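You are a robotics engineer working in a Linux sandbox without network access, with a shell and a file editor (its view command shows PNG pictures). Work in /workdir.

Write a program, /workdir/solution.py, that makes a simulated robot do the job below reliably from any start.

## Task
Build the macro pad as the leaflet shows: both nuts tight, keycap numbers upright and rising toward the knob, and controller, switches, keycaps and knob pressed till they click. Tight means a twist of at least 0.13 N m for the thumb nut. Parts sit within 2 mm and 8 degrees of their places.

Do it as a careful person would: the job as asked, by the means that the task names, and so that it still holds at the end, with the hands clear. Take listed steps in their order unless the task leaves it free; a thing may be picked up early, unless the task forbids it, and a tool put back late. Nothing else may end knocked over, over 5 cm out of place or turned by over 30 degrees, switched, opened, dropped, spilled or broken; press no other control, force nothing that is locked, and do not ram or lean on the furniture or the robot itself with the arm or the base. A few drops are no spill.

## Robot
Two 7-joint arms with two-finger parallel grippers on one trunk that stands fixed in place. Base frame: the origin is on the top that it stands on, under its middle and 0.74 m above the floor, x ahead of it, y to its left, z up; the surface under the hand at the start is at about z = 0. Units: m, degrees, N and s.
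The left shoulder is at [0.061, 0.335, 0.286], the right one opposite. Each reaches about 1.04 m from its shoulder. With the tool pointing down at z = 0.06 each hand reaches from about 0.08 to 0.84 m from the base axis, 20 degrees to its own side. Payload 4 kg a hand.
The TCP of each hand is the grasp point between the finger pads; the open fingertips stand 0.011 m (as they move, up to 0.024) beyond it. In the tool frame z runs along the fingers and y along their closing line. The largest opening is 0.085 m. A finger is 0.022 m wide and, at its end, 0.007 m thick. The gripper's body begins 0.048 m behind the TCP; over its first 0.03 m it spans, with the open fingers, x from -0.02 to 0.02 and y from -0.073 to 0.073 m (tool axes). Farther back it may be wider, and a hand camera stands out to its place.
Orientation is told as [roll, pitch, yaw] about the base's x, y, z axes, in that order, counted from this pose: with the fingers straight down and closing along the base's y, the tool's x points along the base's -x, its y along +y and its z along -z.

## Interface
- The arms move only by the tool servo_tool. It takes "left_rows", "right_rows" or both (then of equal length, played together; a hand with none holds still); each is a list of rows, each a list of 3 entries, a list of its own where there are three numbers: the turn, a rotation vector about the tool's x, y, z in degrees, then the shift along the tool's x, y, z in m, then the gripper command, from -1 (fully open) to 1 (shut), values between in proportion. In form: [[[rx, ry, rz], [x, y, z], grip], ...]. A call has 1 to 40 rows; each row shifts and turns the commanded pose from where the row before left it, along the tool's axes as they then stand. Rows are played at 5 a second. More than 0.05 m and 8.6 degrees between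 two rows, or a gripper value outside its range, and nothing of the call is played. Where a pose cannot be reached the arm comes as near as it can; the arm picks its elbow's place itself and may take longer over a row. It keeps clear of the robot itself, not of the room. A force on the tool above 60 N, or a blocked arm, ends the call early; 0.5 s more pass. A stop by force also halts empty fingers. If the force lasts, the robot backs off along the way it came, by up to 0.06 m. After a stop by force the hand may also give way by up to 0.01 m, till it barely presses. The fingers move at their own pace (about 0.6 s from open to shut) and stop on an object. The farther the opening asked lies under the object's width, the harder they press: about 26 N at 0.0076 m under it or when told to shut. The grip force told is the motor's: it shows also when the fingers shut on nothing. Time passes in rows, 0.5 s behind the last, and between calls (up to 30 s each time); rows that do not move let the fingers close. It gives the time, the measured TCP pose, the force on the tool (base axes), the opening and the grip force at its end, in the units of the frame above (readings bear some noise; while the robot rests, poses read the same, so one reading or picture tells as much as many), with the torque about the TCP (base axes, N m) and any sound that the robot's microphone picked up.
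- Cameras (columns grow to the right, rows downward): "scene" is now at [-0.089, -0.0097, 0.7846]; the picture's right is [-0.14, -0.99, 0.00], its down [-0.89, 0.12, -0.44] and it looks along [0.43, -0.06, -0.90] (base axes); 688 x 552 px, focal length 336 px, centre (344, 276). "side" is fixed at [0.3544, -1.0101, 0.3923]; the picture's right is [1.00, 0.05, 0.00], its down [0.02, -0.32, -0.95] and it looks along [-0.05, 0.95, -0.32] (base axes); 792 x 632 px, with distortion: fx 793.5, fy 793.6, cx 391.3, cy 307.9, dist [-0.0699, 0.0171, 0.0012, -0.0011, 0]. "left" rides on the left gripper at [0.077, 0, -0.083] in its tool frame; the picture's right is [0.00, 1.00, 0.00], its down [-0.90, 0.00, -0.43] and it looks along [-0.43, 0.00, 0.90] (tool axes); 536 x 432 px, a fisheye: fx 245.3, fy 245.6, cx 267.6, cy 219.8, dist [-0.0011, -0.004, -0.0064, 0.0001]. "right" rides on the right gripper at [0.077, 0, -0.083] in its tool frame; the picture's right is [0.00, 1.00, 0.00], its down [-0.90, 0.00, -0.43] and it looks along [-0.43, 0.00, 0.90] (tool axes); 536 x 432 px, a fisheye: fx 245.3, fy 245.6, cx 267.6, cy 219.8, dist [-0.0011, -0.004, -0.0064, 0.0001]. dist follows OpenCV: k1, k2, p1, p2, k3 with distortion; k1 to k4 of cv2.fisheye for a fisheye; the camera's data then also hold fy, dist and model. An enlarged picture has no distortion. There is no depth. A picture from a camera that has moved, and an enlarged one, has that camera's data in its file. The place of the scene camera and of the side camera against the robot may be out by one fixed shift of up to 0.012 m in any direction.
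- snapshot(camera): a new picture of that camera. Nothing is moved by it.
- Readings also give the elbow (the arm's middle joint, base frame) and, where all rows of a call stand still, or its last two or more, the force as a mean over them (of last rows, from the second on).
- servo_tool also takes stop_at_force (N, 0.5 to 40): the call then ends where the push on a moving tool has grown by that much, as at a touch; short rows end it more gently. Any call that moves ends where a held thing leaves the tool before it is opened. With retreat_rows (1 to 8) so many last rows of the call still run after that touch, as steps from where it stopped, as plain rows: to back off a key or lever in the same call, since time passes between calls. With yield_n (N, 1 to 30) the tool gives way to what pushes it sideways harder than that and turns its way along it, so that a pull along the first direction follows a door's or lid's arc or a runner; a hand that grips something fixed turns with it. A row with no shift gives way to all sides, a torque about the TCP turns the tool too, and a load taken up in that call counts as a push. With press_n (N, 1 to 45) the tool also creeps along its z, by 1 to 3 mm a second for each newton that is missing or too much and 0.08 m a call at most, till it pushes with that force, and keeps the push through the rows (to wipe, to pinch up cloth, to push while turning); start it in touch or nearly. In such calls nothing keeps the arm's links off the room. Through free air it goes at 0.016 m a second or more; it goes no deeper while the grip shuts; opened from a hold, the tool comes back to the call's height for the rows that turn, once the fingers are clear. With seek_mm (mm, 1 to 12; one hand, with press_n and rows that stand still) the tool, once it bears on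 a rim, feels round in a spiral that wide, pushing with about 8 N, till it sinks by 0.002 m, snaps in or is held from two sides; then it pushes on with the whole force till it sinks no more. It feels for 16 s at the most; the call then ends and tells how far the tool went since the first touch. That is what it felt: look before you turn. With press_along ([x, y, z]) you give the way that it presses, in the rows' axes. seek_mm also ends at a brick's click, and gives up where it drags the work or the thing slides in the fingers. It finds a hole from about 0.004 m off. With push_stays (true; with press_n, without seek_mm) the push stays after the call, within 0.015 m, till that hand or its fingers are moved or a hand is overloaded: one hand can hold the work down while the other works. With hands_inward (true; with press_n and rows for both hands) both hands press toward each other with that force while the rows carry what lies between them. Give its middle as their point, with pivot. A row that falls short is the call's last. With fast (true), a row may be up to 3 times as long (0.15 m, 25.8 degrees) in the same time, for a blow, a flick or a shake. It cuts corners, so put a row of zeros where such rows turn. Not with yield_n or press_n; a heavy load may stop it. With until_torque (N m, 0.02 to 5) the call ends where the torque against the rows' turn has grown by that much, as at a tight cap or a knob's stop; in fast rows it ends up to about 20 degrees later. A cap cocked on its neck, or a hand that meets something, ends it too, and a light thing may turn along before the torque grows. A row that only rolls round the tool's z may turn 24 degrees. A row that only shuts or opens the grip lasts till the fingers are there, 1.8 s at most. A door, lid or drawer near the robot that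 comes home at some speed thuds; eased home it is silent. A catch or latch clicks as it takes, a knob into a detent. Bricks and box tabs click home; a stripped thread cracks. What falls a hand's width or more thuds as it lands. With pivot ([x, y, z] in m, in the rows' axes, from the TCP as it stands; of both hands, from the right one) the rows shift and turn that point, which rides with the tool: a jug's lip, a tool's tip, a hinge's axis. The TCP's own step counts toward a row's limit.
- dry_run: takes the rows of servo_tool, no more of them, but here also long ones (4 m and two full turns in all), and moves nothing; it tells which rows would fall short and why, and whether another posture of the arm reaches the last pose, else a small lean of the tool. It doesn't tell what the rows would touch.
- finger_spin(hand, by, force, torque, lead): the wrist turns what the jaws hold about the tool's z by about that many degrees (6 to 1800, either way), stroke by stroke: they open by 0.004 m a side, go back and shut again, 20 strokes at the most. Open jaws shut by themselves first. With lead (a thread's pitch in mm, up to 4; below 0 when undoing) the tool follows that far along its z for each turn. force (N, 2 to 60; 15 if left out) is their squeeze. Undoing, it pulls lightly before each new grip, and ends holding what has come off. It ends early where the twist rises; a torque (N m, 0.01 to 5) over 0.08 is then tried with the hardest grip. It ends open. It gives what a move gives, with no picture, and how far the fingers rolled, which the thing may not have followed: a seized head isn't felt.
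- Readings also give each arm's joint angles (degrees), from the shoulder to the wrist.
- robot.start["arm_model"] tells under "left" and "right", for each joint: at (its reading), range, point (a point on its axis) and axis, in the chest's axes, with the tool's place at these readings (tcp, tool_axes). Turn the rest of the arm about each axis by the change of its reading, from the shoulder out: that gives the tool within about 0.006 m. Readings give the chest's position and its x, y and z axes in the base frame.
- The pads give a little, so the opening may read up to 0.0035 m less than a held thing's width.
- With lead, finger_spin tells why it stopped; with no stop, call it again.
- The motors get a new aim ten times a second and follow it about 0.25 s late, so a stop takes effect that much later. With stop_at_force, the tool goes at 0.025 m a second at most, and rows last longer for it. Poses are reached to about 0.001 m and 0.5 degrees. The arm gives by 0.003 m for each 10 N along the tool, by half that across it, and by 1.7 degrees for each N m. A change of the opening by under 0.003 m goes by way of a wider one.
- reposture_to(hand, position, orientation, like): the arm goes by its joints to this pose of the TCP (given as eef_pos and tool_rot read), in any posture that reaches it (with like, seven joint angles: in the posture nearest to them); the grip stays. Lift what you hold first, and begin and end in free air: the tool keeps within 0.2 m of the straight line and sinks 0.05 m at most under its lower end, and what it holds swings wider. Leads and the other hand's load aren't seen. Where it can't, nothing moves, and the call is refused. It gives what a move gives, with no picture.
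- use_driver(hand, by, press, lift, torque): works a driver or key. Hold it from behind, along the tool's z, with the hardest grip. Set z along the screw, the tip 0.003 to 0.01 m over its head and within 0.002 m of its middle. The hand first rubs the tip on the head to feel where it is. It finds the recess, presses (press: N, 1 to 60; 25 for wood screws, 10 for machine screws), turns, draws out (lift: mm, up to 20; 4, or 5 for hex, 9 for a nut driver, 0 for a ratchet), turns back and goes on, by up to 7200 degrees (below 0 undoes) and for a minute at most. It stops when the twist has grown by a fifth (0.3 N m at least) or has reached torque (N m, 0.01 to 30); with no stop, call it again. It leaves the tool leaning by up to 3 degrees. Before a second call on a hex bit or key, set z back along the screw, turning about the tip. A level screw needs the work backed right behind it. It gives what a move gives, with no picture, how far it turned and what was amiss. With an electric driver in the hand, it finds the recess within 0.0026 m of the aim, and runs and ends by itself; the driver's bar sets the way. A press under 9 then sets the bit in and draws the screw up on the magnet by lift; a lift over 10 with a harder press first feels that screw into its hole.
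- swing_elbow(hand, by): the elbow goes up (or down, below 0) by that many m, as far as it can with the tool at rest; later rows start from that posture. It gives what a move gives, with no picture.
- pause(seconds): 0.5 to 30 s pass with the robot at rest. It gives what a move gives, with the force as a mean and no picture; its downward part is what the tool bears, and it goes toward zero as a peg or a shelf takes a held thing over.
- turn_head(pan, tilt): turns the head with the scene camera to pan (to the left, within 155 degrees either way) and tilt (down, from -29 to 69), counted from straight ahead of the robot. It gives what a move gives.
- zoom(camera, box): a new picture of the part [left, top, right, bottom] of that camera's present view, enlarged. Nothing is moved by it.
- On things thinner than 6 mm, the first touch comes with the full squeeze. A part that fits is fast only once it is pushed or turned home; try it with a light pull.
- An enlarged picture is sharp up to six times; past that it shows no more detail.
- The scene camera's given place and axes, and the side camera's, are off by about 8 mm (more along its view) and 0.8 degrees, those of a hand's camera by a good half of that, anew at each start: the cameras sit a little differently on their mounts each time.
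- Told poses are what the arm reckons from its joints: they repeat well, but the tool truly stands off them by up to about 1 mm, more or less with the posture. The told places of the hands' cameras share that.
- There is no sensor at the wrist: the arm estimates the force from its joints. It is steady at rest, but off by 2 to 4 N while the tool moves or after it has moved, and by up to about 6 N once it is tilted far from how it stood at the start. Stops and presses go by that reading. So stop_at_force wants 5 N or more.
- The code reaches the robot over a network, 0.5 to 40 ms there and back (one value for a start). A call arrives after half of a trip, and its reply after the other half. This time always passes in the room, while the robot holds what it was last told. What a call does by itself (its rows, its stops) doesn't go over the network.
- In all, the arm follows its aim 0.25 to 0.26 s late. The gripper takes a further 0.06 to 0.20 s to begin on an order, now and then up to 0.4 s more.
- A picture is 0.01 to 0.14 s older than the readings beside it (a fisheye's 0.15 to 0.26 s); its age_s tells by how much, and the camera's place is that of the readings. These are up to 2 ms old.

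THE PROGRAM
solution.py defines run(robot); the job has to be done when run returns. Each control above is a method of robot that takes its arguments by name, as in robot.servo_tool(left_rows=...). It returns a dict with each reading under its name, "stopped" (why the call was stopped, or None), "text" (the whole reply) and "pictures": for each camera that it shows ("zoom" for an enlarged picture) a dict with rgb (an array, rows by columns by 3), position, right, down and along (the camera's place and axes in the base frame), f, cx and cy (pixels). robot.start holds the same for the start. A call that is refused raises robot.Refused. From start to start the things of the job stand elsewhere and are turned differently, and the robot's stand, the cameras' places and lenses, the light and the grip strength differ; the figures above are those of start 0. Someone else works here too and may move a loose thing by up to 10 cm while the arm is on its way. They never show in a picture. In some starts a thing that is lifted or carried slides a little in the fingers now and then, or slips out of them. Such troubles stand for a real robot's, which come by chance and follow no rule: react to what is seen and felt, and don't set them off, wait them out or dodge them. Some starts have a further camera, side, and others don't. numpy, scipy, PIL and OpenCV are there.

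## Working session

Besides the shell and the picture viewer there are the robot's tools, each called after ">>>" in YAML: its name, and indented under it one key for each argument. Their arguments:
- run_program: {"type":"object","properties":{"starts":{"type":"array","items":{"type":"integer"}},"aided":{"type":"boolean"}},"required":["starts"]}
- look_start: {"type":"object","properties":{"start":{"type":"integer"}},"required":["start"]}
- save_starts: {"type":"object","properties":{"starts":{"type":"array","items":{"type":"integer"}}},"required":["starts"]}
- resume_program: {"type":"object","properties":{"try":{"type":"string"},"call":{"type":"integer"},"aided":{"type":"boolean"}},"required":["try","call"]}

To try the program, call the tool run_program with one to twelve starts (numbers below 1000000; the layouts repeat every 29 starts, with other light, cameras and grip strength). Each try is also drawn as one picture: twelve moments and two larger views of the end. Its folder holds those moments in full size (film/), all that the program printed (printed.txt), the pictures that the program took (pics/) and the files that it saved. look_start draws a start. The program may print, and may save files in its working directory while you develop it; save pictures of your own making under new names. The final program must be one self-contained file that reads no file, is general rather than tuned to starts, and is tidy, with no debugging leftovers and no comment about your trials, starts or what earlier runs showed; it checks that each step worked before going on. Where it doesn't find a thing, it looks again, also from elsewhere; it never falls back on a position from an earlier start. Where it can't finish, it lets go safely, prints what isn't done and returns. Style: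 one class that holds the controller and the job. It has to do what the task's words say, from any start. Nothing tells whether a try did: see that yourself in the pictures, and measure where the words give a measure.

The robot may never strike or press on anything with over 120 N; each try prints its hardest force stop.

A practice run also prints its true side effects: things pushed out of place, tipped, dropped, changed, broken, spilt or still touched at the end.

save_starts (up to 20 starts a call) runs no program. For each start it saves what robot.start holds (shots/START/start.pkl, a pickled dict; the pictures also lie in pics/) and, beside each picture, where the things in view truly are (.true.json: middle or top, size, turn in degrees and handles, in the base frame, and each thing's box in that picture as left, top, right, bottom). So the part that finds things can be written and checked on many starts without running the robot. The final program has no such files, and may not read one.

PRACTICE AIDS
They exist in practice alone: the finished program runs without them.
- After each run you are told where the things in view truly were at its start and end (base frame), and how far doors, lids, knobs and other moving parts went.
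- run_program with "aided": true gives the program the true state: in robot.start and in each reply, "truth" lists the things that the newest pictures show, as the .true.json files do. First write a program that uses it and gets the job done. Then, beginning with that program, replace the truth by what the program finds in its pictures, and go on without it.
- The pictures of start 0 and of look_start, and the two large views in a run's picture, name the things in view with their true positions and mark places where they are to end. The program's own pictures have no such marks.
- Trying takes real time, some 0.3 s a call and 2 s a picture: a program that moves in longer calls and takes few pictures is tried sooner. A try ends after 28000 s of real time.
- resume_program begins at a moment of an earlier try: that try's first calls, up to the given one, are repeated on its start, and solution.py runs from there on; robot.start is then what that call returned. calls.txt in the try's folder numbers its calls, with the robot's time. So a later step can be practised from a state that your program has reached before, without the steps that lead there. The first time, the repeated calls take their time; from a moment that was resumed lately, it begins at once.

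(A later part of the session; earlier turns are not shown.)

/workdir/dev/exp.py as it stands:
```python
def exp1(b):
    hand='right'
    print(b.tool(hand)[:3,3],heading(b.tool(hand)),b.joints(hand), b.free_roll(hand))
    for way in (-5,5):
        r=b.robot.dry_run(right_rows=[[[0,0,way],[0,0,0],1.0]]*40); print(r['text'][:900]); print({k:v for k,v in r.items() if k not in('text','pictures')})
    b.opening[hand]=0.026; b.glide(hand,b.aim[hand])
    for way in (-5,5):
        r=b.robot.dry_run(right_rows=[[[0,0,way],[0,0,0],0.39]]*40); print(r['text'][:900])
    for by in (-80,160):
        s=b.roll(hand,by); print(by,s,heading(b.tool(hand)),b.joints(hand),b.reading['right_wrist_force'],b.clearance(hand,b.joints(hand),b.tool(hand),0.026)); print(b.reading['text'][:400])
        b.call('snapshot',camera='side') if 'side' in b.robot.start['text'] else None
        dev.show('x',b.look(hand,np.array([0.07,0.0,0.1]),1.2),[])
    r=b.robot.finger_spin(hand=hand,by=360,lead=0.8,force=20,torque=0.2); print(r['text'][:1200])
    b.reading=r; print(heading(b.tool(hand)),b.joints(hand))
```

```bash
cd /workdir; cat src/p6c_carry.py
```

```text
    # ------------------------------------------------------------ planning

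    def known_column(self, memo, hand, bottom, opening, rise, load=None):
        """As `column`, but tool poses that differ by only a few mm share one answer."""
        key = (hand, load is None, *np.round(bottom[:3, :3].ravel() * 30), *np.round(bottom[:3, 3] / 0.012))
        if key not in memo:
            memo[key] = self.column(hand, bottom, opening, rise, load)
        return memo[key]

    def seating(self, hand, load, seat, memo=None, after=None):
        """The best way to bring a held part to its seat: the column, the part's turn, and where to let go."""
        part, best, fingers = load.part, None, fingertips(load.width + 4 * MM)
        heights = np.arange(max(part.slack[0], 0), part.slack[1] + 0.1 * MM, 0.5 * MM)
        for by in [0] if part.legend else np.arange(0, 360, part.likeness):
            tool = seat @ turn("z", by) @ inverse(load.pose)
            if tilt(tool) < (176 if part is self.kit.nut else 130):
                continue
            arguments = hand, self.pad @ tool, load.width, part.entry + 0.009, load
            column = self.column(*arguments) if memo is None else self.known_column(memo, *arguments)
            if column is None:
                continue
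            cost = column.cost + 0.002 * np.abs(column.joints - (self.joints(hand) if after is None else after)).max()
            if best is not None and cost >= best.cost:
                continue
            for height in heights:
                gap = gaps(self.assembly, apply(raised(tool, height), fingers)).min() / MM
                if gap > 0.7:
                    break
            beside = gaps(self.assembly, apply(raised(tool, height + 1.5 * MM), fingers)).min() / MM
            cost += 0.3 * max(1.5 - beside, 0) + 2 * max(0.5 - gap, 0)
            if gap > (0 if memo is not None else -1.5) and (best is None or cost < best.cost):
                best = Record(column=column, target=seat @ turn("z", by), height=height, cost=cost)
        return best

    def plan_grasp(self, part, found, holds, seat):
        """The best grip on a part; with a seat, one from which it can be set in without being put down."""
        options = list(grasps(part, found.pose, holds(part, found.pose), seat is not None))
        if part is self.kit.nut and seat is not None:
            options = [grasp for grasp in options if abs(grasp.slant) < 1 and grasp.offset < 1]
        firmest = max([0.4] + [grasp.cover for grasp in options])
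        for grasp in options:
            grasp.opening = grasp.width + (0.014 if grasp.width > 0.04 else 0.009)
            grasp.load = Record(part=part, pose=inverse(grasp.tool) @ found.pose, width=grasp.width, waist=grasp.waist,
                                clear=found.edges)
            grasp.cost += 2 * (1 - grasp.cover / firmest) + 0.03 * grasp.offset
            grasp.cost += 0.005 * abs(grasp.lean) + 0.02 * max(-grasp.lean, 0)
            grasp.cost += 4 * crowding(part, found.pose, grasp.tool, grasp.opening, found.view)
            if seat is None:
                grasp.cost += 0.06 * putting_leans(grasp.load)[0][0]
            else:
                grasp.cost += 0.02 * abs(grasp.slant) + 0.02 * max(-grasp.slant, 0)
            for tool in self.failed_grasps:
                if distance(grasp.tool, tool) < 0.03 and abs(grasp.tool[:3, 1] @ tool[:3, 1]) > 0.95:
                    grasp.cost += 0.8 + (angle(grasp.tool, tool) < 12)
        memo, best = {}, None
        for grasp in sorted(options, key=lambda grasp: grasp.cost):
            if best is not None and grasp.cost + 0.1 > best.cost:
                break
            gap = gaps(self.assembly, apply(inverse(self.pad) @ grasp.tool, fingertips(grasp.opening))).min()
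            blocked = np.interp(gap / MM, (-3, 0, 0.5), (8, 3, 0))
            for hand in HANDS:
                column = self.known_column(memo, hand, grasp.tool, grasp.opening, 0.025)
                if column is None:
                    continue
                cost = grasp.cost + blocked + self.effort(column) + 0.4 * (hand != found.hand)
                if best is not None and cost >= best.cost:
                    continue
                way = Record(cost=0) if seat is None else self.seating(hand, grasp.load, seat, memo, column.joints)
                if way is not None and (best is None or cost + way.cost < best.cost):
                    exact = self.column(hand, grasp.tool, grasp.opening, 0.025)
                    best = Record(grasp=grasp, column=exact, seat=seat, cost=cost + way.cost) if exact else best
        return best

    def plan_pick(self, part, found, seat):
        """How to take a part: straight to its seat if that goes well, else so as to lay it down more handily first."""
        ways = [(0, part, square_holds, seat)] if found.read or not part.legend else []
        if part is self.kit.board:
            ways += [(3, self.kit.board_end, square_holds, None), (4, part, square_holds, None)]
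        else:
            ways += [(3, part, square_holds, None)] + [(4.5, part, skewed_holds, None)] * (not part.long)
        best = None
        for handicap, handled, holds, goal in ways:
            plan = (best is None or best.cost > handicap) and self.plan_grasp(handled, found, holds, goal)
            if plan and (best is None or plan.cost + handicap < best.cost):
                best, plan.cost = plan, plan.cost + handicap
        return best

    # ------------------------------------------------------------ picking up and putting down

    def holds(self, hand):
        return self.held[hand] is not None

    def look_at_held(self, hand):
        load = self.held[hand]
        pose, part = self.tool(hand) @ load.pose, load.part
        if part.long:
            return [self.look(hand, apply(self.tool(hand), (x, 0, 0.02)), 3) for x in (0.085, 0)]
        return [self.look(hand, apply(pose, part.middle), 6)]

    def measure_held(self, hand, views=None):
        """Measures the held part anew, for it may have slid or swung between the pads; tells whether it could."""
        if not self.holds(hand):
            return False
        load, views = self.held[hand], views or self.look_at_held(hand)
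        part, tool = load.part, self.tool(hand)
        leeway = (5, 1, 4, 4, 6, 1) if part.long else (3, 0.6, 3, 5, 10, 2)
        pivot = shift(*apply(load.pose, load.waist))
        rocked = [turn("x", by) @ inverse(pivot) @ load.pose for by in {0, part.taper, -part.taper}]
        near = np.multiply(leeway, (0.4, 1, 0.2, 0.5, 0.4, 1))
        if self.fitted and tool[2, 3] < 0.07:
            for view in views:
                view.covers = [view.covers[0], (self.assembly, self.pad)]
        best = max((fit(part.model, tool @ pivot @ pose, views, near, (12, 8, 5, 3, 2, 1.3), tool[:3, :3])
                    for pose in rocked), key=lambda pose: support(part.model, pose, views))
        if match(part.model, best, views) < max(0.55, 0.85 * load.clear):
            slides, swings = (range(-24, 25, 4), range(-33, 34, 3)) if part.long else (range(-8, 9, 2), range(-48, 49, 12))
            starts = [tool @ shift(x * MM, 0, z * MM) @ pivot @ turn("y", by) @ pose
                      for x, by, z, pose in itertools.product(slides, swings, (-3, 0, 3, 6), rocked)]
            other = search(part.model, starts, views, leeway, 4, tool[:3, :3])
            if support(part.model, other, views) > 1.15 * max(support(part.model, best, views), 5):
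                best = other
        clear = match(part.model, best, views)
        change = difference(inverse(tool) @ best, load.pose)  #dev
        dev.show("held", views[0], [(part.model, best)], clear, change[:3] / MM, np.degrees(change[3:]), self.width(hand))  #dev
        if clear > 0.85 * part.clear:
            load.pose, load.clear = inverse(tool) @ best, clear
        return clear > 0.85 * part.clear

    def look_again(self, hand, part, found):
        """The part's pose as seen from just above it; None if it is no longer there."""
        view = self.look(hand, apply(found.pose, part.middle), 2.2 if part.long else 6)
        if part.long:
            pose = fit(part.model, found.pose, [view], (3, 3, 3, 2, 2, 2))
        else:
            starts = [shift(*np.multiply(step, 2 * MM)) @ found.pose
                      for step in itertools.product(range(-2, 3), range(-2, 3), range(-1, 2))]
            pose = search(part.model, starts, [view], (2, 2, 1, 1, 1, 3), 4)
        dev.show("close", view, [(part.model, pose)], match(part.model, pose, [view]), dev.pp(pose))  #dev
        return pose if match(part.model, pose, [view]) > 0.85 * part.clear else None

    def pick_up(self, found, plan):
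        """Takes a second, close look at the part, grips it and lifts it; tells whether it is in the hand."""
        grasp, column, load = plan.grasp, plan.column, plan.grasp.load
        hand, part = column.hand, load.part
        dev.note("grasp", hand, "seat" if plan.seat is not None else "move", grasp.kind, round(grasp.offset), grasp.cover, grasp.cost, plan.cost, column.gap, np.round(column.joints))  #dev
        if not self.enter(column):
            self.failed_grasps.append(grasp.tool)
            return False
        self.opening[hand] = grasp.opening
        self.glide(hand, column.near, 0.08)
        pose = self.look_again(hand, part, found)
        if pose is None:
            self.failed_grasps.append(grasp.tool)
            self.leave(hand, 0)
            return False
        centre = apply(inverse(found.pose), apply(grasp.tool, [0, 0, finger_reach(grasp.width)]))
        turned = np.degrees(difference(pose, found.pose)[5])
        goal = shift(*apply(pose, centre)) @ turn("z", turned) @ shift(*-apply(found.pose, centre)) @ grasp.tool
        self.nudge(hand, raised(goal, 0.012))
        stopped = self.glide(hand, goal, 0.012, stop_at_force=6)
        short = self.tool(hand)[2, 3] - goal[2, 3]
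        dev.note("down", stopped, difference(self.tool(hand), goal)[:3] / MM, self.reading[f"{hand}_wrist_force"])  #dev
        if not stopped or short < max(part.band[1] - part.lowest - 2.5 * MM, 2 * MM):
            self.set_opening(hand, 0)
            dev.note("shut", self.width(hand), self.reading[f"{hand}_grasp_force"], self.reading[f"{hand}_wrist_force"])  #dev
            if self.width(hand) > (0.55 * grasp.width if part.long else 4 * MM):
                load.pose = inverse(self.tool(hand)) @ pose
                load.pose[1, 3] -= apply(load.pose, load.waist)[1]
                self.held[hand] = load
                self.glide(hand, raised(self.aim[hand], 0.012), 0.04)
            else:
                self.set_opening(hand, grasp.opening)
        if not self.holds(hand):
            self.failed_grasps.append(grasp.tool)
        self.leave(hand, 0.013 if self.holds(hand) else 0.025)
        self.measure_held(hand)
        return self.holds(hand)

    def let_go(self, hand):
        if self.holds(hand):
            self.held[hand] = None
            self.set_opening(hand, self.width(hand) + 6 * MM)

    def free_room(self):
        """A function that tells how far places on the table are from anything there; below zero where they are in it."""
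        plan = ground_plan(self.surveys[0], 0, 4 * MM)
        smooth = sample(self.surveys[0].sharpness, project(self.surveys[0], plan.places)) < 0.08
        bare = np.uint8((unlike(plan.tint, "wood") < 0.5) & smooth & plan.shown)
        bare[gaps(PAD_BULK, apply(inverse(self.pad), plan.places.reshape(-1, 3))).reshape(bare.shape) < 0.01] = 0
        room = (cv2.distanceTransform(bare, cv2.DIST_L2, 3) - cv2.distanceTransform(1 - bare, cv2.DIST_L2, 3)) * 4 * MM
        return lambda places: sample(room, (places - plan.places[0, 0])[None, :, 1::-1] / (4 * MM))[0]

    def resting_places(self, hand):
        """Columns by which the held part may be laid on a free stretch of the table, as upright as can be.

        The board, when held by an end, is rather laid across the base, where its edges can be gripped.
        """
        load, room = self.held[hand], self.free_room()
        part = load.part

        def room_under(tool):
            return room(apply(tool @ load.pose, part.model.points[::7]))

        def handiest(tools):
            columns = [self.column(hand, tool, load.width + 0.01, 0.025 + 0.01 * part.long, load) for tool in tools]
            return sorted(filter(None, columns),
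                          key=lambda column: self.effort(column) + 8 * np.mean(room_under(column.bottom) < 0.006))[:1]

        if part is self.kit.board_end:
            yield from handiest(self.pad @ seat @ turn("z", by) @ inverse(load.pose)
                                for seat in part.seats for by in (90, -90))
        places = np.array(list(itertools.product(np.arange(0.1, 0.65, 0.02), np.arange(-0.6, 0.6, 0.02), [0])))
        places = places[room(places) > 0.025]
        places = places[np.argsort(np.linalg.norm(places - (0.33, 0, 0), axis=1) - 3 * np.minimum(room(places), 0.06))]
        ends = np.vstack([apply(load.pose, part.model.corners), fingertips(load.width)])
        for (_, lean), place in itertools.product(putting_leans(load)[:30:3], places[:150]):
            tools = [upright_tool(place, yaw, lean) for yaw in range(0, 360, 30)]
            tools = [raised(tool, 0.3 * MM - apply(tool, ends)[:, 2].min()) for tool in tools]
            yield from handiest(tool for tool in tools if room_under(tool).min() > 0.012)

    def put_down(self, hand):
        """Lays the held part down; tells where it then is."""
        load = self.held[hand]
        for column in itertools.islice(self.resting_places(hand), 6):
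            arrived = self.enter(column)
            if not self.holds(hand):
                return self.lost_at
            if arrived:
                self.glide(hand, column.near, 0.08)
                self.glide(hand, raised(column.bottom, -1 * MM), 0.015, stop_at_force=6)
                self.let_go(hand)
                self.leave(hand)
                return apply(column.bottom @ load.pose, load.part.middle)
        raise RuntimeError(f"there is no free place to put the {load.part.name} down")

    def touching(self, point, rise, aside=0.0):
        """Tool poses with the tips of the shut fingers that far above a point, each with a cost."""
        tools = []
        for by, lean in itertools.product(range(0, 360, 30), (0, 15, -15, 30, 45)):
            tool = upright_tool((0, 0, 0), heading(self.pad) + by, lean)
            tool = shift(*(point - apply(tool, (-7.4 * MM * np.sign(lean), aside, finger_reach(0))))) @ tool
            gap = gaps(self.assembly, apply(inverse(self.pad) @ tool, fingertips(0))).min()
            tools.append((raised(tool, rise), 0.02 * abs(lean) + 0.3 * max(2 - gap / MM, 0)))
        return tools

    def drag(self, part, found):
        """Draws a part that is hard to grip toward free table, with the fingertips on it; tells where it then is."""
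        room, points = self.free_room(), apply(found.pose, part.model.points[::3])
        step = max((0.04 * turn("z", by)[:3, 0] for by in range(0, 360, 15)),
                   key=lambda step: sum(np.minimum(room(points + share * step), 0.025).mean() for share in (0.4, 1)))
        top = apply(found.pose, part.top if part.long else part.middle)
        top[2] = top[2] if part.long else points[:, 2].max()
        column = self.reach_for(found.hand, self.touching(top, 0.008), 0)
        hand = column.hand
        self.glide(hand, raised(column.bottom, -0.014), 0.012, stop_at_force=6)
        dev.note("drag", step, self.tool(hand)[2, 3] - column.bottom[2, 3], self.reading[f"{hand}_wrist_force"])  #dev
        self.glide(hand, shift(*step) @ self.aim[hand], 0.025, press_n=7, press_along=(-self.aim[hand][2, :3]).tolist())
        dev.note("dragged", self.tool(hand)[:3, 3] - column.bottom[:3, 3], self.reading[f"{hand}_wrist_force"])  #dev
        self.aim[hand], self.failed_grasps = self.tool(hand), []
        self.leave(hand)
        return top + step
```

```bash
cd /workdir; cat src/p6d_job.py
```

```text
    # ------------------------------------------------------------ the pad

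    def note_fitted(self, part, seat):
        self.fitted.append((part, seat))
        self.update_assembly()

    def update_assembly(self):
        pieces = list(self.kit.base.model.pieces)
        for part, seat in self.fitted:
            pieces += placed(part.model.pieces, seat)
        self.assembly = edge_model(pieces, 0.8)

    def find_pad(self):
        """Finds the base with all that is on it."""
        whole = Record(**{**vars(self.kit.base), "model": self.assembly})
        if self.fitted:
            whole.colours = ("dark", "yellow", "green", "grey")
        found = self.find(whole, None if self.pad is None else self.pad[:3, 3])
        self.pad = fit(self.assembly, levelled(found.pose), [found.view], (3, 3, 0.7, 0.1, 0.1, 2))

    def correct_scene_camera(self):
        """Shifts what the head's camera saw by as much as it is out at the base."""
        seen = [fit(self.assembly, shift(x, y) @ self.pad, self.surveys[:1], (10, 10, 0.01, 0.01, 0.01, 1), (4, 3, 2, 1.3))
                for x, y in itertools.product(np.arange(-0.024, 0.025, 0.008), repeat=2)]
        seen = max(seen, key=lambda pose: match(self.assembly, pose, self.surveys[:1]))
        self.scene_error = shift(*(self.pad - seen)[:2, 3])
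        for view in self.surveys:
            view.pose = self.scene_error @ view.pose
        self.update_room()
        dev.note("scene error", self.scene_error[:2, 3] / MM)  #dev

    def measure_pad(self, views, cover):
        """Measures the pad anew in views from close by; tells whether it is still where it was."""
        for view in views:
            view.covers = [view.covers[0], cover]
        pose = fit(self.assembly, levelled(self.pad), views, (1.5, 1.5, 0.5, 0.15, 0.15, 0.4), (20, 12, 8, 5, 3, 2, 1.3))
        clear = match(self.assembly, pose, views)
        dev.show("pad", views[0], [(self.assembly, pose)], clear, difference(pose, self.pad)[:3] / MM, dev.pp(pose))  #dev
        if clear > 0.45:
            self.pad = pose
        return clear > 0.45

    # ------------------------------------------------------------ setting parts in

    def height_in_seat(self, part, pose, seat):
        """How high above its seat a part is, given its pose in the pad's frame; None if it is beside it or askew."""
        own, step = inverse(seat) @ pose, 360 if part.legend else part.likeness
        skew = 0 if part.round else abs((heading(own) + step / 2) % step - step / 2)
        dev.note("off", own[:3, 3] / MM, tilt(own), skew)  #dev
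        straight = np.linalg.norm(own[:2, 3]) < 1.8 * MM and max(tilt(own), skew) < (3 if part.long else 8)
        return own[2, 3] if straight and own[2, 3] > -2.5 * MM else None

    def set_in(self, hand, seat):
        """Carries the held part to its seat and lowers it in as far as it goes lightly; tells whether it went in."""
        load = self.held[hand]
        part, arrived, misses = load.part, False, 0

        def tool_at(height):
            if part.round:
                way.target = seat @ turn("z", heading(inverse(self.pad) @ way.column.bottom @ load.pose))
            return self.pad @ raised(way.target, height) @ inverse(load.pose)

        for _ in range(6):
            way = self.seating(hand, load, seat)
            if way is None:
                break
            dev.note("seating", way.cost, way.height, way.column.gap, np.round(way.column.joints), tilt(way.column.bottom))  #dev
            if not arrived or angle(way.column.top, self.aim[hand]) > 25:
                if arrived:
                    self.leave(hand)
                arrived = self.enter(way.column)
                if not (arrived and self.measure_held(hand)):
                    break
                if angle(tool_at(0), way.column.bottom) > 3:
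                    continue
            planned = tool_at(0)
            views = self.look_at_seat(hand, seat, tool_at(part.entry + (0.014 if part.long else 0.009)))
            if not self.measure_held(hand, views):
                break
            if not self.measure_pad(views, (part.model, self.tool(hand) @ load.pose)):
                self.leave(hand)
                self.find_pad()
                arrived = False
                continue
            if distance(planned, tool_at(0)) > 0.008 or angle(planned, tool_at(0)) > 4:
                continue
            if part.long:
                self.glide(hand, tool_at(part.entry + 0.014))
                self.glide(hand, tool_at(part.entry + 0.006), 0.05)
                if not self.measure_held(hand):
                    break
            self.nudge(hand, tool_at(part.entry + 2.5 * MM))
            self.clicked = False
            stopped = self.glide(hand, tool_at(way.height + min(part.slack[0], 0)), 0.01, stop_at_force=7)
            dev.note("set in", stopped, (inverse(self.pad @ way.target) @ self.tool(hand) @ load.pose)[:3, 3] / MM, self.reading[f"{hand}_wrist_force"])  #dev
            self.measure_held(hand)
            height = self.height_in_seat(part, inverse(self.pad) @ self.tool(hand) @ load.pose, seat)
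            if self.clicked or height is not None and height < part.started:
                return True
            self.glide(hand, raised(self.aim[hand], max(part.entry - (height or 0), 0) + 0.005), 0.04)
            misses += 1
            if misses == 3 or not self.holds(hand):
                break
        self.leave(hand)
        return False

    def look_at_seat(self, hand, seat, above):
        """Pictures of the held part and its seat together; a long part is held aside to show the studs."""
        load = self.held[hand]
        if not load.part.long:
            self.glide(hand, raised(above, 0.018))
            self.glide(hand, above, stop_at_force=10)
            return [self.look(hand, apply(self.pad @ seat, (0, 0, load.part.entry + 0.005)), 4.5)]
        aside = max((above @ shift(y=side * 0.05) for side in (-1, 1)),
                    key=lambda tool: self.clearance(hand, self.joints(hand), tool, load.width, load))
        self.glide(hand, raised(aside, 0.025))
        self.glide(hand, aside, 0.08)
        between = (aside[:3, 3] - above[:3, 3]) / 2
        return [self.look(hand, apply(self.pad, (x * MM, y * MM, 0.035)) + between, 2.8) for x, y in STUDS]

    def install(self, part, seat):
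        """Fetches a part and fixes it in its seat, starting over whenever a step does not work out."""
        near, self.failed_grasps, self.clicked = None, [], False
        for _ in range(14):
            found = self.find(part, near, self.pad @ seat)
            near, self.lost_at = apply(found.pose, part.middle), None
            on_seat = distance(levelled(found.pose), levelled(self.pad @ seat)) < 4 * MM and tilt(found.pose) < 8
            if on_seat and self.fasten(found.hand, part, seat):
                return
            plan = self.plan_pick(part, found, seat)
            if plan is None or plan.cost > 8:
                near = self.drag(part, found)
                continue
            hand = plan.column.hand
            picked = self.pick_up(found, plan)
            if picked or self.lost_at is not None:
                for view in self.surveys:
                    view.covers.append((part.model, found.pose))
            went_in = picked and plan.seat is not None and self.set_in(hand, seat)
            fell_in = self.lost_at is not None and np.linalg.norm((self.lost_at - (self.pad @ seat)[:3, 3])[:2]) < 0.035
            if (went_in or fell_in) and self.fasten(hand, part, seat):
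                return
            if self.holds(hand):
                near = self.put_down(hand)
            elif picked or self.lost_at is not None:
                near = (self.pad @ seat)[:3, 3] if self.lost_at is None else self.lost_at
        raise RuntimeError(f"the {part.name} would not go into its place")

    # ------------------------------------------------------------ fixing parts

    def see_in_seat(self, hand, part, seat):
        """The pose of a part that is in or on its seat, in the pad's frame; None if it is not there."""
        places = [(x * MM, y * MM, 0) for x, y in STUDS] if part.long else [part.middle]
        views = [self.look(hand, apply(self.pad @ seat, place), 4.5) for place in places]
        if not self.measure_pad(views, (part.model, self.pad @ seat @ shift(z=part.entry / 4))):
            return None
        for view in views:
            view.covers = view.covers[:1]
        headings = np.arange(0, part.likeness, 7.5) if part.round else [0]
        starts = [self.pad @ raised(seat, height) @ turn("z", by)
                  for height in np.arange(0, part.entry, MM) for by in headings]
        pose = search(part.model, starts, views, (0.4, 0.4, 2, 1.5, 1.5, 6), 3)
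        clear = match(part.model, pose, views)
        dev.show("seated", views[-1], [(part.model, pose)], clear, dev.pp(inverse(self.pad @ seat) @ pose))  #dev
        return inverse(self.pad) @ pose if clear > 0.8 * part.clear else None

    def free_roll(self, hand):
        """How far the hand can be rolled back and forth from where it is; the elbow swings along."""
        limits = []
        for way in (-5, 5):
            joints, by = self.joints(hand), 0
            while abs(by) < 300:
                step = np.r_[0, 0, 0, np.radians(way) * self.aim[hand][:3, 2]]
                before, joints = joints, follow(hand, joints, step)
                beyond = np.maximum(JOINT_LOW - joints, joints - JOINT_HIGH) > 0
                beyond[2] = abs(joints[2]) > 50
                gap = self.clearance(hand, joints, self.aim[hand] @ turn("z", by + way), 0.03)
                tighter = gap < self.clearance(hand, before, self.aim[hand] @ turn("z", by), 0.03)
                if (beyond & (np.abs(joints) > np.abs(before))).any() or gap < 0.003 and tighter:
                    break
                by += way
            limits.append(by)
        return limits

    def reach_for(self, hand, tools, opening):
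        """Goes to just above the handiest of some tool poses over the pad, each with a cost; gives its column."""
        options = []
        for other in (hand, other_hand(hand)):
            columns = [(self.column(other, tool, opening, 0.015), cost) for tool, cost in tools]
            options += [(self.effort(column) + cost + (other != hand), column) for column, cost in columns if column]
        for _, column in sorted(options, key=lambda option: option[0])[:3]:
            self.glide(hand, raised(self.aim[hand], max(column.near[2, 3] - self.aim[hand][2, 3], 0)), 0.08)
            self.opening[column.hand] = opening
            beside = column.hand == hand and np.abs(column.joints - self.joints(hand)).max() < 40
            if not beside:
                self.leave(hand, 0)
            if beside or self.enter(column):
                self.glide(column.hand, column.near, 0.08)
                return column
        raise RuntimeError("neither hand reaches the place")

    def screw_down(self, hand, seat):
        """Runs the nut down its stud, and on till the hardest grip slips round it; tells whether it is tight.

        The nut looks the same every 22.5 degrees. Each stroke is half of that off a whole number of these,
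        so the next picture shows whether the nut went along.
        """
        nut, width, stuck = self.kit.nut, 17.7 * MM, 0
        pose = inverse(self.pad) @ self.tool(hand) @ self.held[hand].pose if self.holds(hand) else seat
        for _ in range(100):
            back, forth = self.free_roll(hand)
            dev.note("roll", back, forth, self.joints(hand))  #dev
            regrip = not self.holds(hand) or back < -30 and forth < min(turns_left(pose, seat), 100)
            if regrip:
                self.held[hand] = None
                self.set_opening(hand, width + 8 * MM)
                self.roll(hand, back)
                pose, forth = self.see_in_seat(hand, nut, seat), self.free_roll(hand)[1]
                if pose is None:
                    return False
                place = apply(self.pad @ pose, (0, 0, 4.5 * MM + finger_reach(width)))
                self.nudge(hand, upright_tool(place, heading(self.aim[hand])))
                self.set_opening(hand, 0)
                self.held[hand] = Record(part=nut, pose=inverse(self.tool(hand)) @ self.pad @ pose, width=width)
                self.glide(hand, raised(self.aim[hand], -MM))
            by, before = (min(turns_left(pose, seat), forth) - 11.25) // 22.5 * 22.5 + 11.25, pose
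            if by < 30 or self.roll(hand, by, by / 360 * PITCH):
                return False
            pose = self.see_in_seat(hand, nut, seat)
            if pose is None or not self.holds(hand):
                return False
            turned = abs((heading(pose) - heading(before) + 11.25) % 22.5 - 11.25)
            stuck = stuck + (0.5 if regrip else 1) if turned < 4 and before[2, 3] - seat[2, 3] < 1.2 * MM else 0
            dev.note("stroke", by, (pose[2, 3] - seat[2, 3]) / MM, turned, self.width(hand) / MM, self.reading[f"{hand}_wrist_force"], heading(self.pad))  #dev
            if stuck >= 2:
                return True
        return False

    def press(self, hand, part, seat, hard):
        """Presses on a part with the shut fingers, till it clicks if it is one that does; tells with which hand."""
        aside = 3.4 * MM * (part is self.kit.switch)  # one finger only, lest the stem wedge between the two
        column = self.reach_for(hand, self.touching(apply(self.pad @ seat, part.top), part.slack[1] + 2 * MM, aside), 0)
        self.nudge(column.hand, column.bottom)
        for force in ((24, 32) if hard else (24,)) if part.clicks else (8,):
            depth = part.slack[1] + 2 * MM + force * ARM_GIVE
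            self.glide(column.hand, raised(column.bottom, -depth), 0.015, stop_at_force=force + 8)
            dev.note("press", force, (self.tool(column.hand)[2, 3] - column.bottom[2, 3] + part.slack[1]) / MM + 2, self.reading[f"{column.hand}_wrist_force"])  #dev
            if self.clicked:
                break
        self.glide(column.hand, column.near, 0.08)
        return column.hand

    def fasten(self, hand, part, seat):
        """Fixes a part that has been set, or has fallen, into its seat; tells whether it then sits as it should."""
        nut, in_seat = part is self.kit.nut, self.holds(hand)
        for attempt in range(5):
            if nut and in_seat and attempt:
                place = apply(self.pad @ seat, (0, 0, 0.034))
                hand = self.reach_for(hand, [(upright_tool(place, by), 0) for by in range(0, 360, 30)], 0.026).hand
            fixed = in_seat and (not nut or self.screw_down(hand, seat))
            self.let_go(hand)
            if in_seat and not nut and (part.clicks or attempt):
                hand = self.press(hand, part, seat, attempt > 0)
            else:
                self.glide(hand, raised(self.aim[hand], 0.025), 0.08)
            self.opening[hand] = 0.05
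            self.leave(hand, 0)
            if not in_seat:
                hand = self.hover(apply(self.pad, seat[:3, 3]), 0.17, [hand, other_hand(hand)]) or hand
            pose = self.see_in_seat(hand, part, seat)
            height = None if pose is None else self.height_in_seat(part, pose, seat)
            in_seat = height is not None and height < part.entry - (not part.clicks) * 2 * MM
            flush = in_seat and height < 1.4 * MM
            if part.clicks and self.clicked and fixed:
                done = flush or not in_seat or attempt > 1
            else:
                done = flush and fixed and (attempt > 1 or not part.clicks)
            if done:
                self.note_fitted(part, seat @ turn("z", heading(pose) if nut else 0))
                return True
            if not in_seat:
                return False
        raise RuntimeError(f"the {part.name} is in its place but does not go home")

    def press_loosened(self):
        """Where something was heard to pop, presses the parts that were fitted before once more."""
        tops = {tuple(np.round(seat[:2, 3], 3)): (part, seat) for part, seat in self.fitted[:-1] if part.clicks}
        for _ in range(3):
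            pops, self.pops = self.pops, []
            for part, seat in tops.values():
                covered = distance(seat, self.fitted[-1][1]) < 0.008
                if not covered and any(np.linalg.norm((pop - (self.pad @ seat)[:3, 3])[:2]) < 0.03 for pop in pops):
                    self.leave(self.press(min(HANDS, key=self.is_parked), part, seat, False), 0)

    # ------------------------------------------------------------ the job

    def steps(self):
        kit = self.kit
        parts = [kit.board, kit.plate, kit.nut, kit.controller, kit.switch, *kit.caps, kit.knob]
        return [(part, seat) for part in parts for seat in part.seats]

    def build(self):
        if self.pad is None:
            for hand in HANDS:
                self.park(hand)
                self.calibrate(hand)
            self.survey()
            self.update_assembly()
            self.find_pad()
            self.correct_scene_camera()
        for part, seat in self.steps()[len(self.fitted):]:
            dev.checkpoint(self, part)  #dev
            self.install(part, seat)
            self.press_loosened()
        dev.checkpoint(self, None)  #dev

    def withdraw(self):
        """Lays down whatever is still held and takes both hands away from the table."""
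        for hand in HANDS:
            if self.holds(hand):
                self.leave(hand)
                self.put_down(hand)
            self.leave(hand, 0)
            self.park(hand)

    def run(self):
        for work in (self.build, self.withdraw):
            try:
                work()
            except (RuntimeError, self.robot.Refused) as trouble:
                print(f"Cannot go on: {trouble}.")
        left = [part.name for part, _ in self.steps()[len(self.fitted):]]
        print(f"Not fitted: {', '.join(left)}." if left else "The macro pad is built.")


def run(robot):
    dev.prepare(robot)  #dev
    builder = MacroPadBuilder(robot)
    dev.restore(builder)  #dev
    builder.run()
```

```bash
cd /workdir; cat dev/hooks.py dev/off.py build.py lg.sh; ls runs/032_start45 runs/032_start45/pics | head -60
```

```text
# development hooks (exec'd into the dev solution's namespace)
import pickle,os,sys,time,json
class Dev:
    n=0; calls=0; log=None; t=0; cfg={}
    def fmt(s,a):
        if isinstance(a,(float,np.floating)): return f"{a:.3f}"
        if isinstance(a,np.ndarray): return '['+' '.join(f"{x:.2f}" if abs(x)<1e4 and x!=int(x) else f"{x:.0f}" for x in a.ravel())+']'
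        if isinstance(a,(tuple,list)): return '('+' '.join(s.fmt(x) for x in a)+')'
        return str(a).split(' hand): the force on the tool changed')[0]
    def note(s,*a):
        if s.log is None: s.log=open('log.txt','w',buffering=1); s.t0=time.time()
        print(f"c{s.calls} t{s.t:.0f} r{time.time()-s.t0:.0f}",*map(s.fmt,a),file=s.log)
    def pp(s,T): return f"[{T[0,3]*1000:.1f} {T[1,3]*1000:.1f} {T[2,3]*1000:.1f}] yaw {heading(T):.1f} tilt {tilt(T):.1f}"
    def called(s,b,control,args,reply):
        s.calls+=1; s.t=reply.get('t',s.t)
        txt=reply.get('text','')
        if control not in('zoom','snapshot'):
            extra=[l for l in txt.split('\n') if l.strip() and not l.startswith(('t:','left_','right_','chest','head pan','stopped','left joints allow','right joints allow'))]
            extra=[l for l in extra if not l.startswith('stops so far')]
            if extra: s.note('TEXT',control,extra)
        if reply.get('stopped') and 'stop_at_force' not in args: s.note('STOP',control,reply['stopped'][:110],[(b.tool(h)[:3,3],b.joints(h)) for h in HANDS])
    def show(s,name,view,items,*a):
        s.n+=1; name=f"{s.calls:03d}_{name.replace(' ','')}"; s.note(name,*a); os.makedirs('dbg',exist_ok=True)
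        im=np.clip(view.rgb[:,:,::-1]*1.35,0,255).astype(np.uint8).copy()
        for model,pose in items:
            idx,px,n=visible_edges(model,pose,view,900)
            if not len(idx): continue
            o,c=nearest_edges(view,px,n,1.5); w=c*np.exp(-0.5*(o/1.5)**2)
            for p,k in zip(px,w): cv2.circle(im,(int(round(p[0]*8)),int(round(p[1]*8))),6,(255,255,0) if k>0.4 else (255,0,255),-1,cv2.LINE_AA,3)
        cv2.imwrite(f'dbg/{name}.jpg',im)
        pickle.dump(dict(png=cv2.imencode('.jpg',view.rgb,[1,97])[1],pose=view.pose,f=view.f,centre=view.centre,poses=[p for _,p in items],covers=[p for _,p in view.covers],width=s.b.reading['left_width'],width_r=s.b.reading['right_width']),open(f'dbg/{name}.pkl','wb'))
    def peek(s,b,hand,name,point):
        if s.cfg.get('peek'): s.show(name,b.look(hand,point,5),[])
    def drop(s,b,control,args,reply):
        key=len(b.fitted); hand=next((h for h in HANDS if b.held[h]),None); D=s.__dict__.setdefault('drops',{})
        if not hand or key not in s.cfg.get('drop',[]) or control not in('servo_tool','reposture_to') or reply['stopped']: return reply
        if key not in D:
            s.rng=np.random.default_rng(key+int(1e4*abs(b.pad[0,3]))+s.cfg.get('seed',0)); D[key]=int(s.rng.integers(*s.cfg.get('when',[1,7])))
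        D[key]-=1
        if D[key]: return reply
        b.reading=reply; T=b.tool(hand); high=T[2,3]>0.085
        a=s.rng.uniform(0,6.3); d=(T[:3,:3].T@np.array([np.cos(a),np.sin(a),0])*0.018*high); g=1-2*min(b.width(hand)+0.008,0.085)/0.085
        rows=[[[0,0,0],(k*d).tolist(),x] for k,x in((1,g),(1,g),(0,g),(-1,g),(-1,g),(0,1),(0,1),(0,1))]
        reply=b.robot.servo_tool(**{f'{hand}_rows':rows}); reply['stopped']='DROP the held thing left the tool'
        return reply
    def state(s,b):
        d={k:v for k,v in vars(b).items() if k not in('install','build','robot','reading','kit','assembly','room','fitted')}
        d['fitted']=[(p.name,seat) for p,seat in b.fitted]
        d['surveys']=[Record(rgb=v.rgb,pose=v.pose,f=v.f,centre=v.centre) for v in b.surveys[:7]]; d['covers']=b.surveys[0].covers
        return d
    def checkpoint(s,b,part):
        s.note('=====',len(b.fitted),part and part.name)
        if s.cfg.get('save',True): pickle.dump(s.state(b),open(f'state_{s.calls}.pkl','wb'))
        if len(b.fitted)>=s.cfg.get('until',99): raise RuntimeError('until')
    def prepare(s,robot):
        if robot.start['t']>0: robot.start['pictures']=dict(left=None,right=None)
    def restore(s,b):
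        s.b=b; s.cfg=json.load(open('/workdir/dev/cfg.json'))
        if s.cfg.get('skip'):
            inner=b.install
            def install(part,seat):
                try: inner(part,seat)
                except RuntimeError as e:
                    s.note('FAILED',part.name,str(e)); print('FAILED',part.name,e)
                    if part.long: raise
                    b.withdraw(); b.note_fitted(part,seat)
            b.install=install
        if b.robot.start['t']>0:
            d=pickle.load(open(s.cfg['state'],'rb')); s.calls=int(s.cfg['state'].split('_')[-1][:-4])
            parts={p.name:p for p,_ in b.steps()}
            d['fitted']=[(parts[n],seat) for n,seat in d['fitted']]
            d['surveys']=[add_tints(make_view(dict(rgb=v.rgb,f=v.f,cx=v.centre[0]+.5,cy=v.centre[1]+.5),v.pose)) for v in d['surveys']]
            for v in d['surveys']: v.covers=list(d.get('covers',[]))
            d.setdefault('trail',{h:[] for h in HANDS}); vars(b).update(d); b.update_room(); b.update_assembly()
            if 'call' in s.cfg:
                b.aim={h:b.tool(h) for h in HANDS}; b.opening={h:b.width(h) for h in HANDS}; s.calls=s.cfg.get('call',s.calls)
            if 'exp' in s.cfg: b.build=lambda: globals()['exp%d'%s.cfg['exp']](b)
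dev=Dev()
if os.path.exists('/workdir/dev/exp.py'): exec(open('/workdir/dev/exp.py').read())
# offline builder from a state pkl
import sys,pickle,glob,time
sys.path.insert(0,'/workdir')
exec(open('/workdir/solution.py').read())
exec(open('/workdir/dev/lib.py').read()) if 0 else None
np.set_printoptions(precision=3,suppress=True,linewidth=170)
dev.note=lambda *a: None
def ob(path):
    d=pickle.load(open(path,'rb'))
    b=MacroPadBuilder.__new__(MacroPadBuilder); b.kit=make_kit(); d.setdefault('trail',{h:[] for h in HANDS}); vars(b).update(d)
    parts={p.name:p for p,_ in b.steps()}
    b.fitted=[(parts[n],seat) for n,seat in d['fitted']]
    b.surveys=[add_tints(make_view(dict(rgb=v.rgb,f=v.f,cx=v.centre[0]+.5,cy=v.centre[1]+.5),v.pose)) for v in d['surveys']]
    b.reading={}
    for h in HANDS: b.reading.update({f'{h}_width':0.03,f'{h}_joint angles':PARKED})
    b.update_room(); b.update_assembly(); return b
def dbg(path):
    d=pickle.load(open(path,'rb')); rgb=cv2.imdecode(d['png'],1)
    v=add_tints(make_view(dict(rgb=rgb,f=d['f'],cx=d['centre'][0]+.5,cy=d['centre'][1]+.5),d['pose'])); v.poses=d['poses']; v.d=d
    return v
import sys,glob,json,re
src=''.join(open(f).read() for f in sorted(glob.glob('/workdir/src/p*.py')))
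if sys.argv[1:2]==['final']:
    src=''.join(l for l in src.splitlines(True) if not l.rstrip().endswith('#dev'))
else:
    cfg=dict(a.split('=') for a in sys.argv[1:]); cfg={k:(v if k=='state' else json.loads(v)) for k,v in cfg.items()}
    json.dump(cfg,open('/workdir/dev/cfg.json','w'))
    hooks=open('/workdir/dev/hooks.py').read()
    src=src.replace("def run(robot):",hooks+"\n\ndef run(robot):")
open('/workdir/solution.py','w').write(src); compile(src,'solution.py','exec'); print(len(src.splitlines()),'lines')
#!/bin/bash
# lg.sh run [from] [to] : filtered log
awk -v a=${2:-0} -v b=${3:-99999} '{c=substr($1,2)+0; if(c>=a&&c<=b) print}' /workdir/runs/$1/log.txt | grep -v -E "${EX:-rivals| roll }" | sed -E 's/ r[0-9]+ / /; s/ [0-9]+_([a-zA-Z])/ \1/' | cut -c1-${W:-170}
runs/032_start45:
calls.txt
dbg
film
film.png
log.txt
pics
printed.txt
solution.py
state_49.pkl

runs/032_start45/pics:
000_left.json
000_left.png
000_right.json
000_right.png
000_scene.json
000_scene.png
000_side.json
000_side.png
005_zoom.json
005_zoom.png
010_zoom.json
010_zoom.png
014_scene.json
014_scene.png
015_zoom.json
015_zoom.png
016_zoom.json
016_zoom.png
017_zoom.json
017_zoom.png
018_zoom.json
018_zoom.png
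019_zoom.json
019_zoom.png
020_zoom.json
020_zoom.png
023_scene.json
023_scene.png
024_zoom.json
024_zoom.png
025_zoom.json
025_zoom.png
026_zoom.json
026_zoom.png
027_zoom.json
027_zoom.png
028_zoom.json
028_zoom.png
029_zoom.json
029_zoom.png
033_zoom.json
033_zoom.png
037_zoom.json
037_zoom.png
048_zoom.json
048_zoom.png
055_zoom.json
055_zoom.png
```

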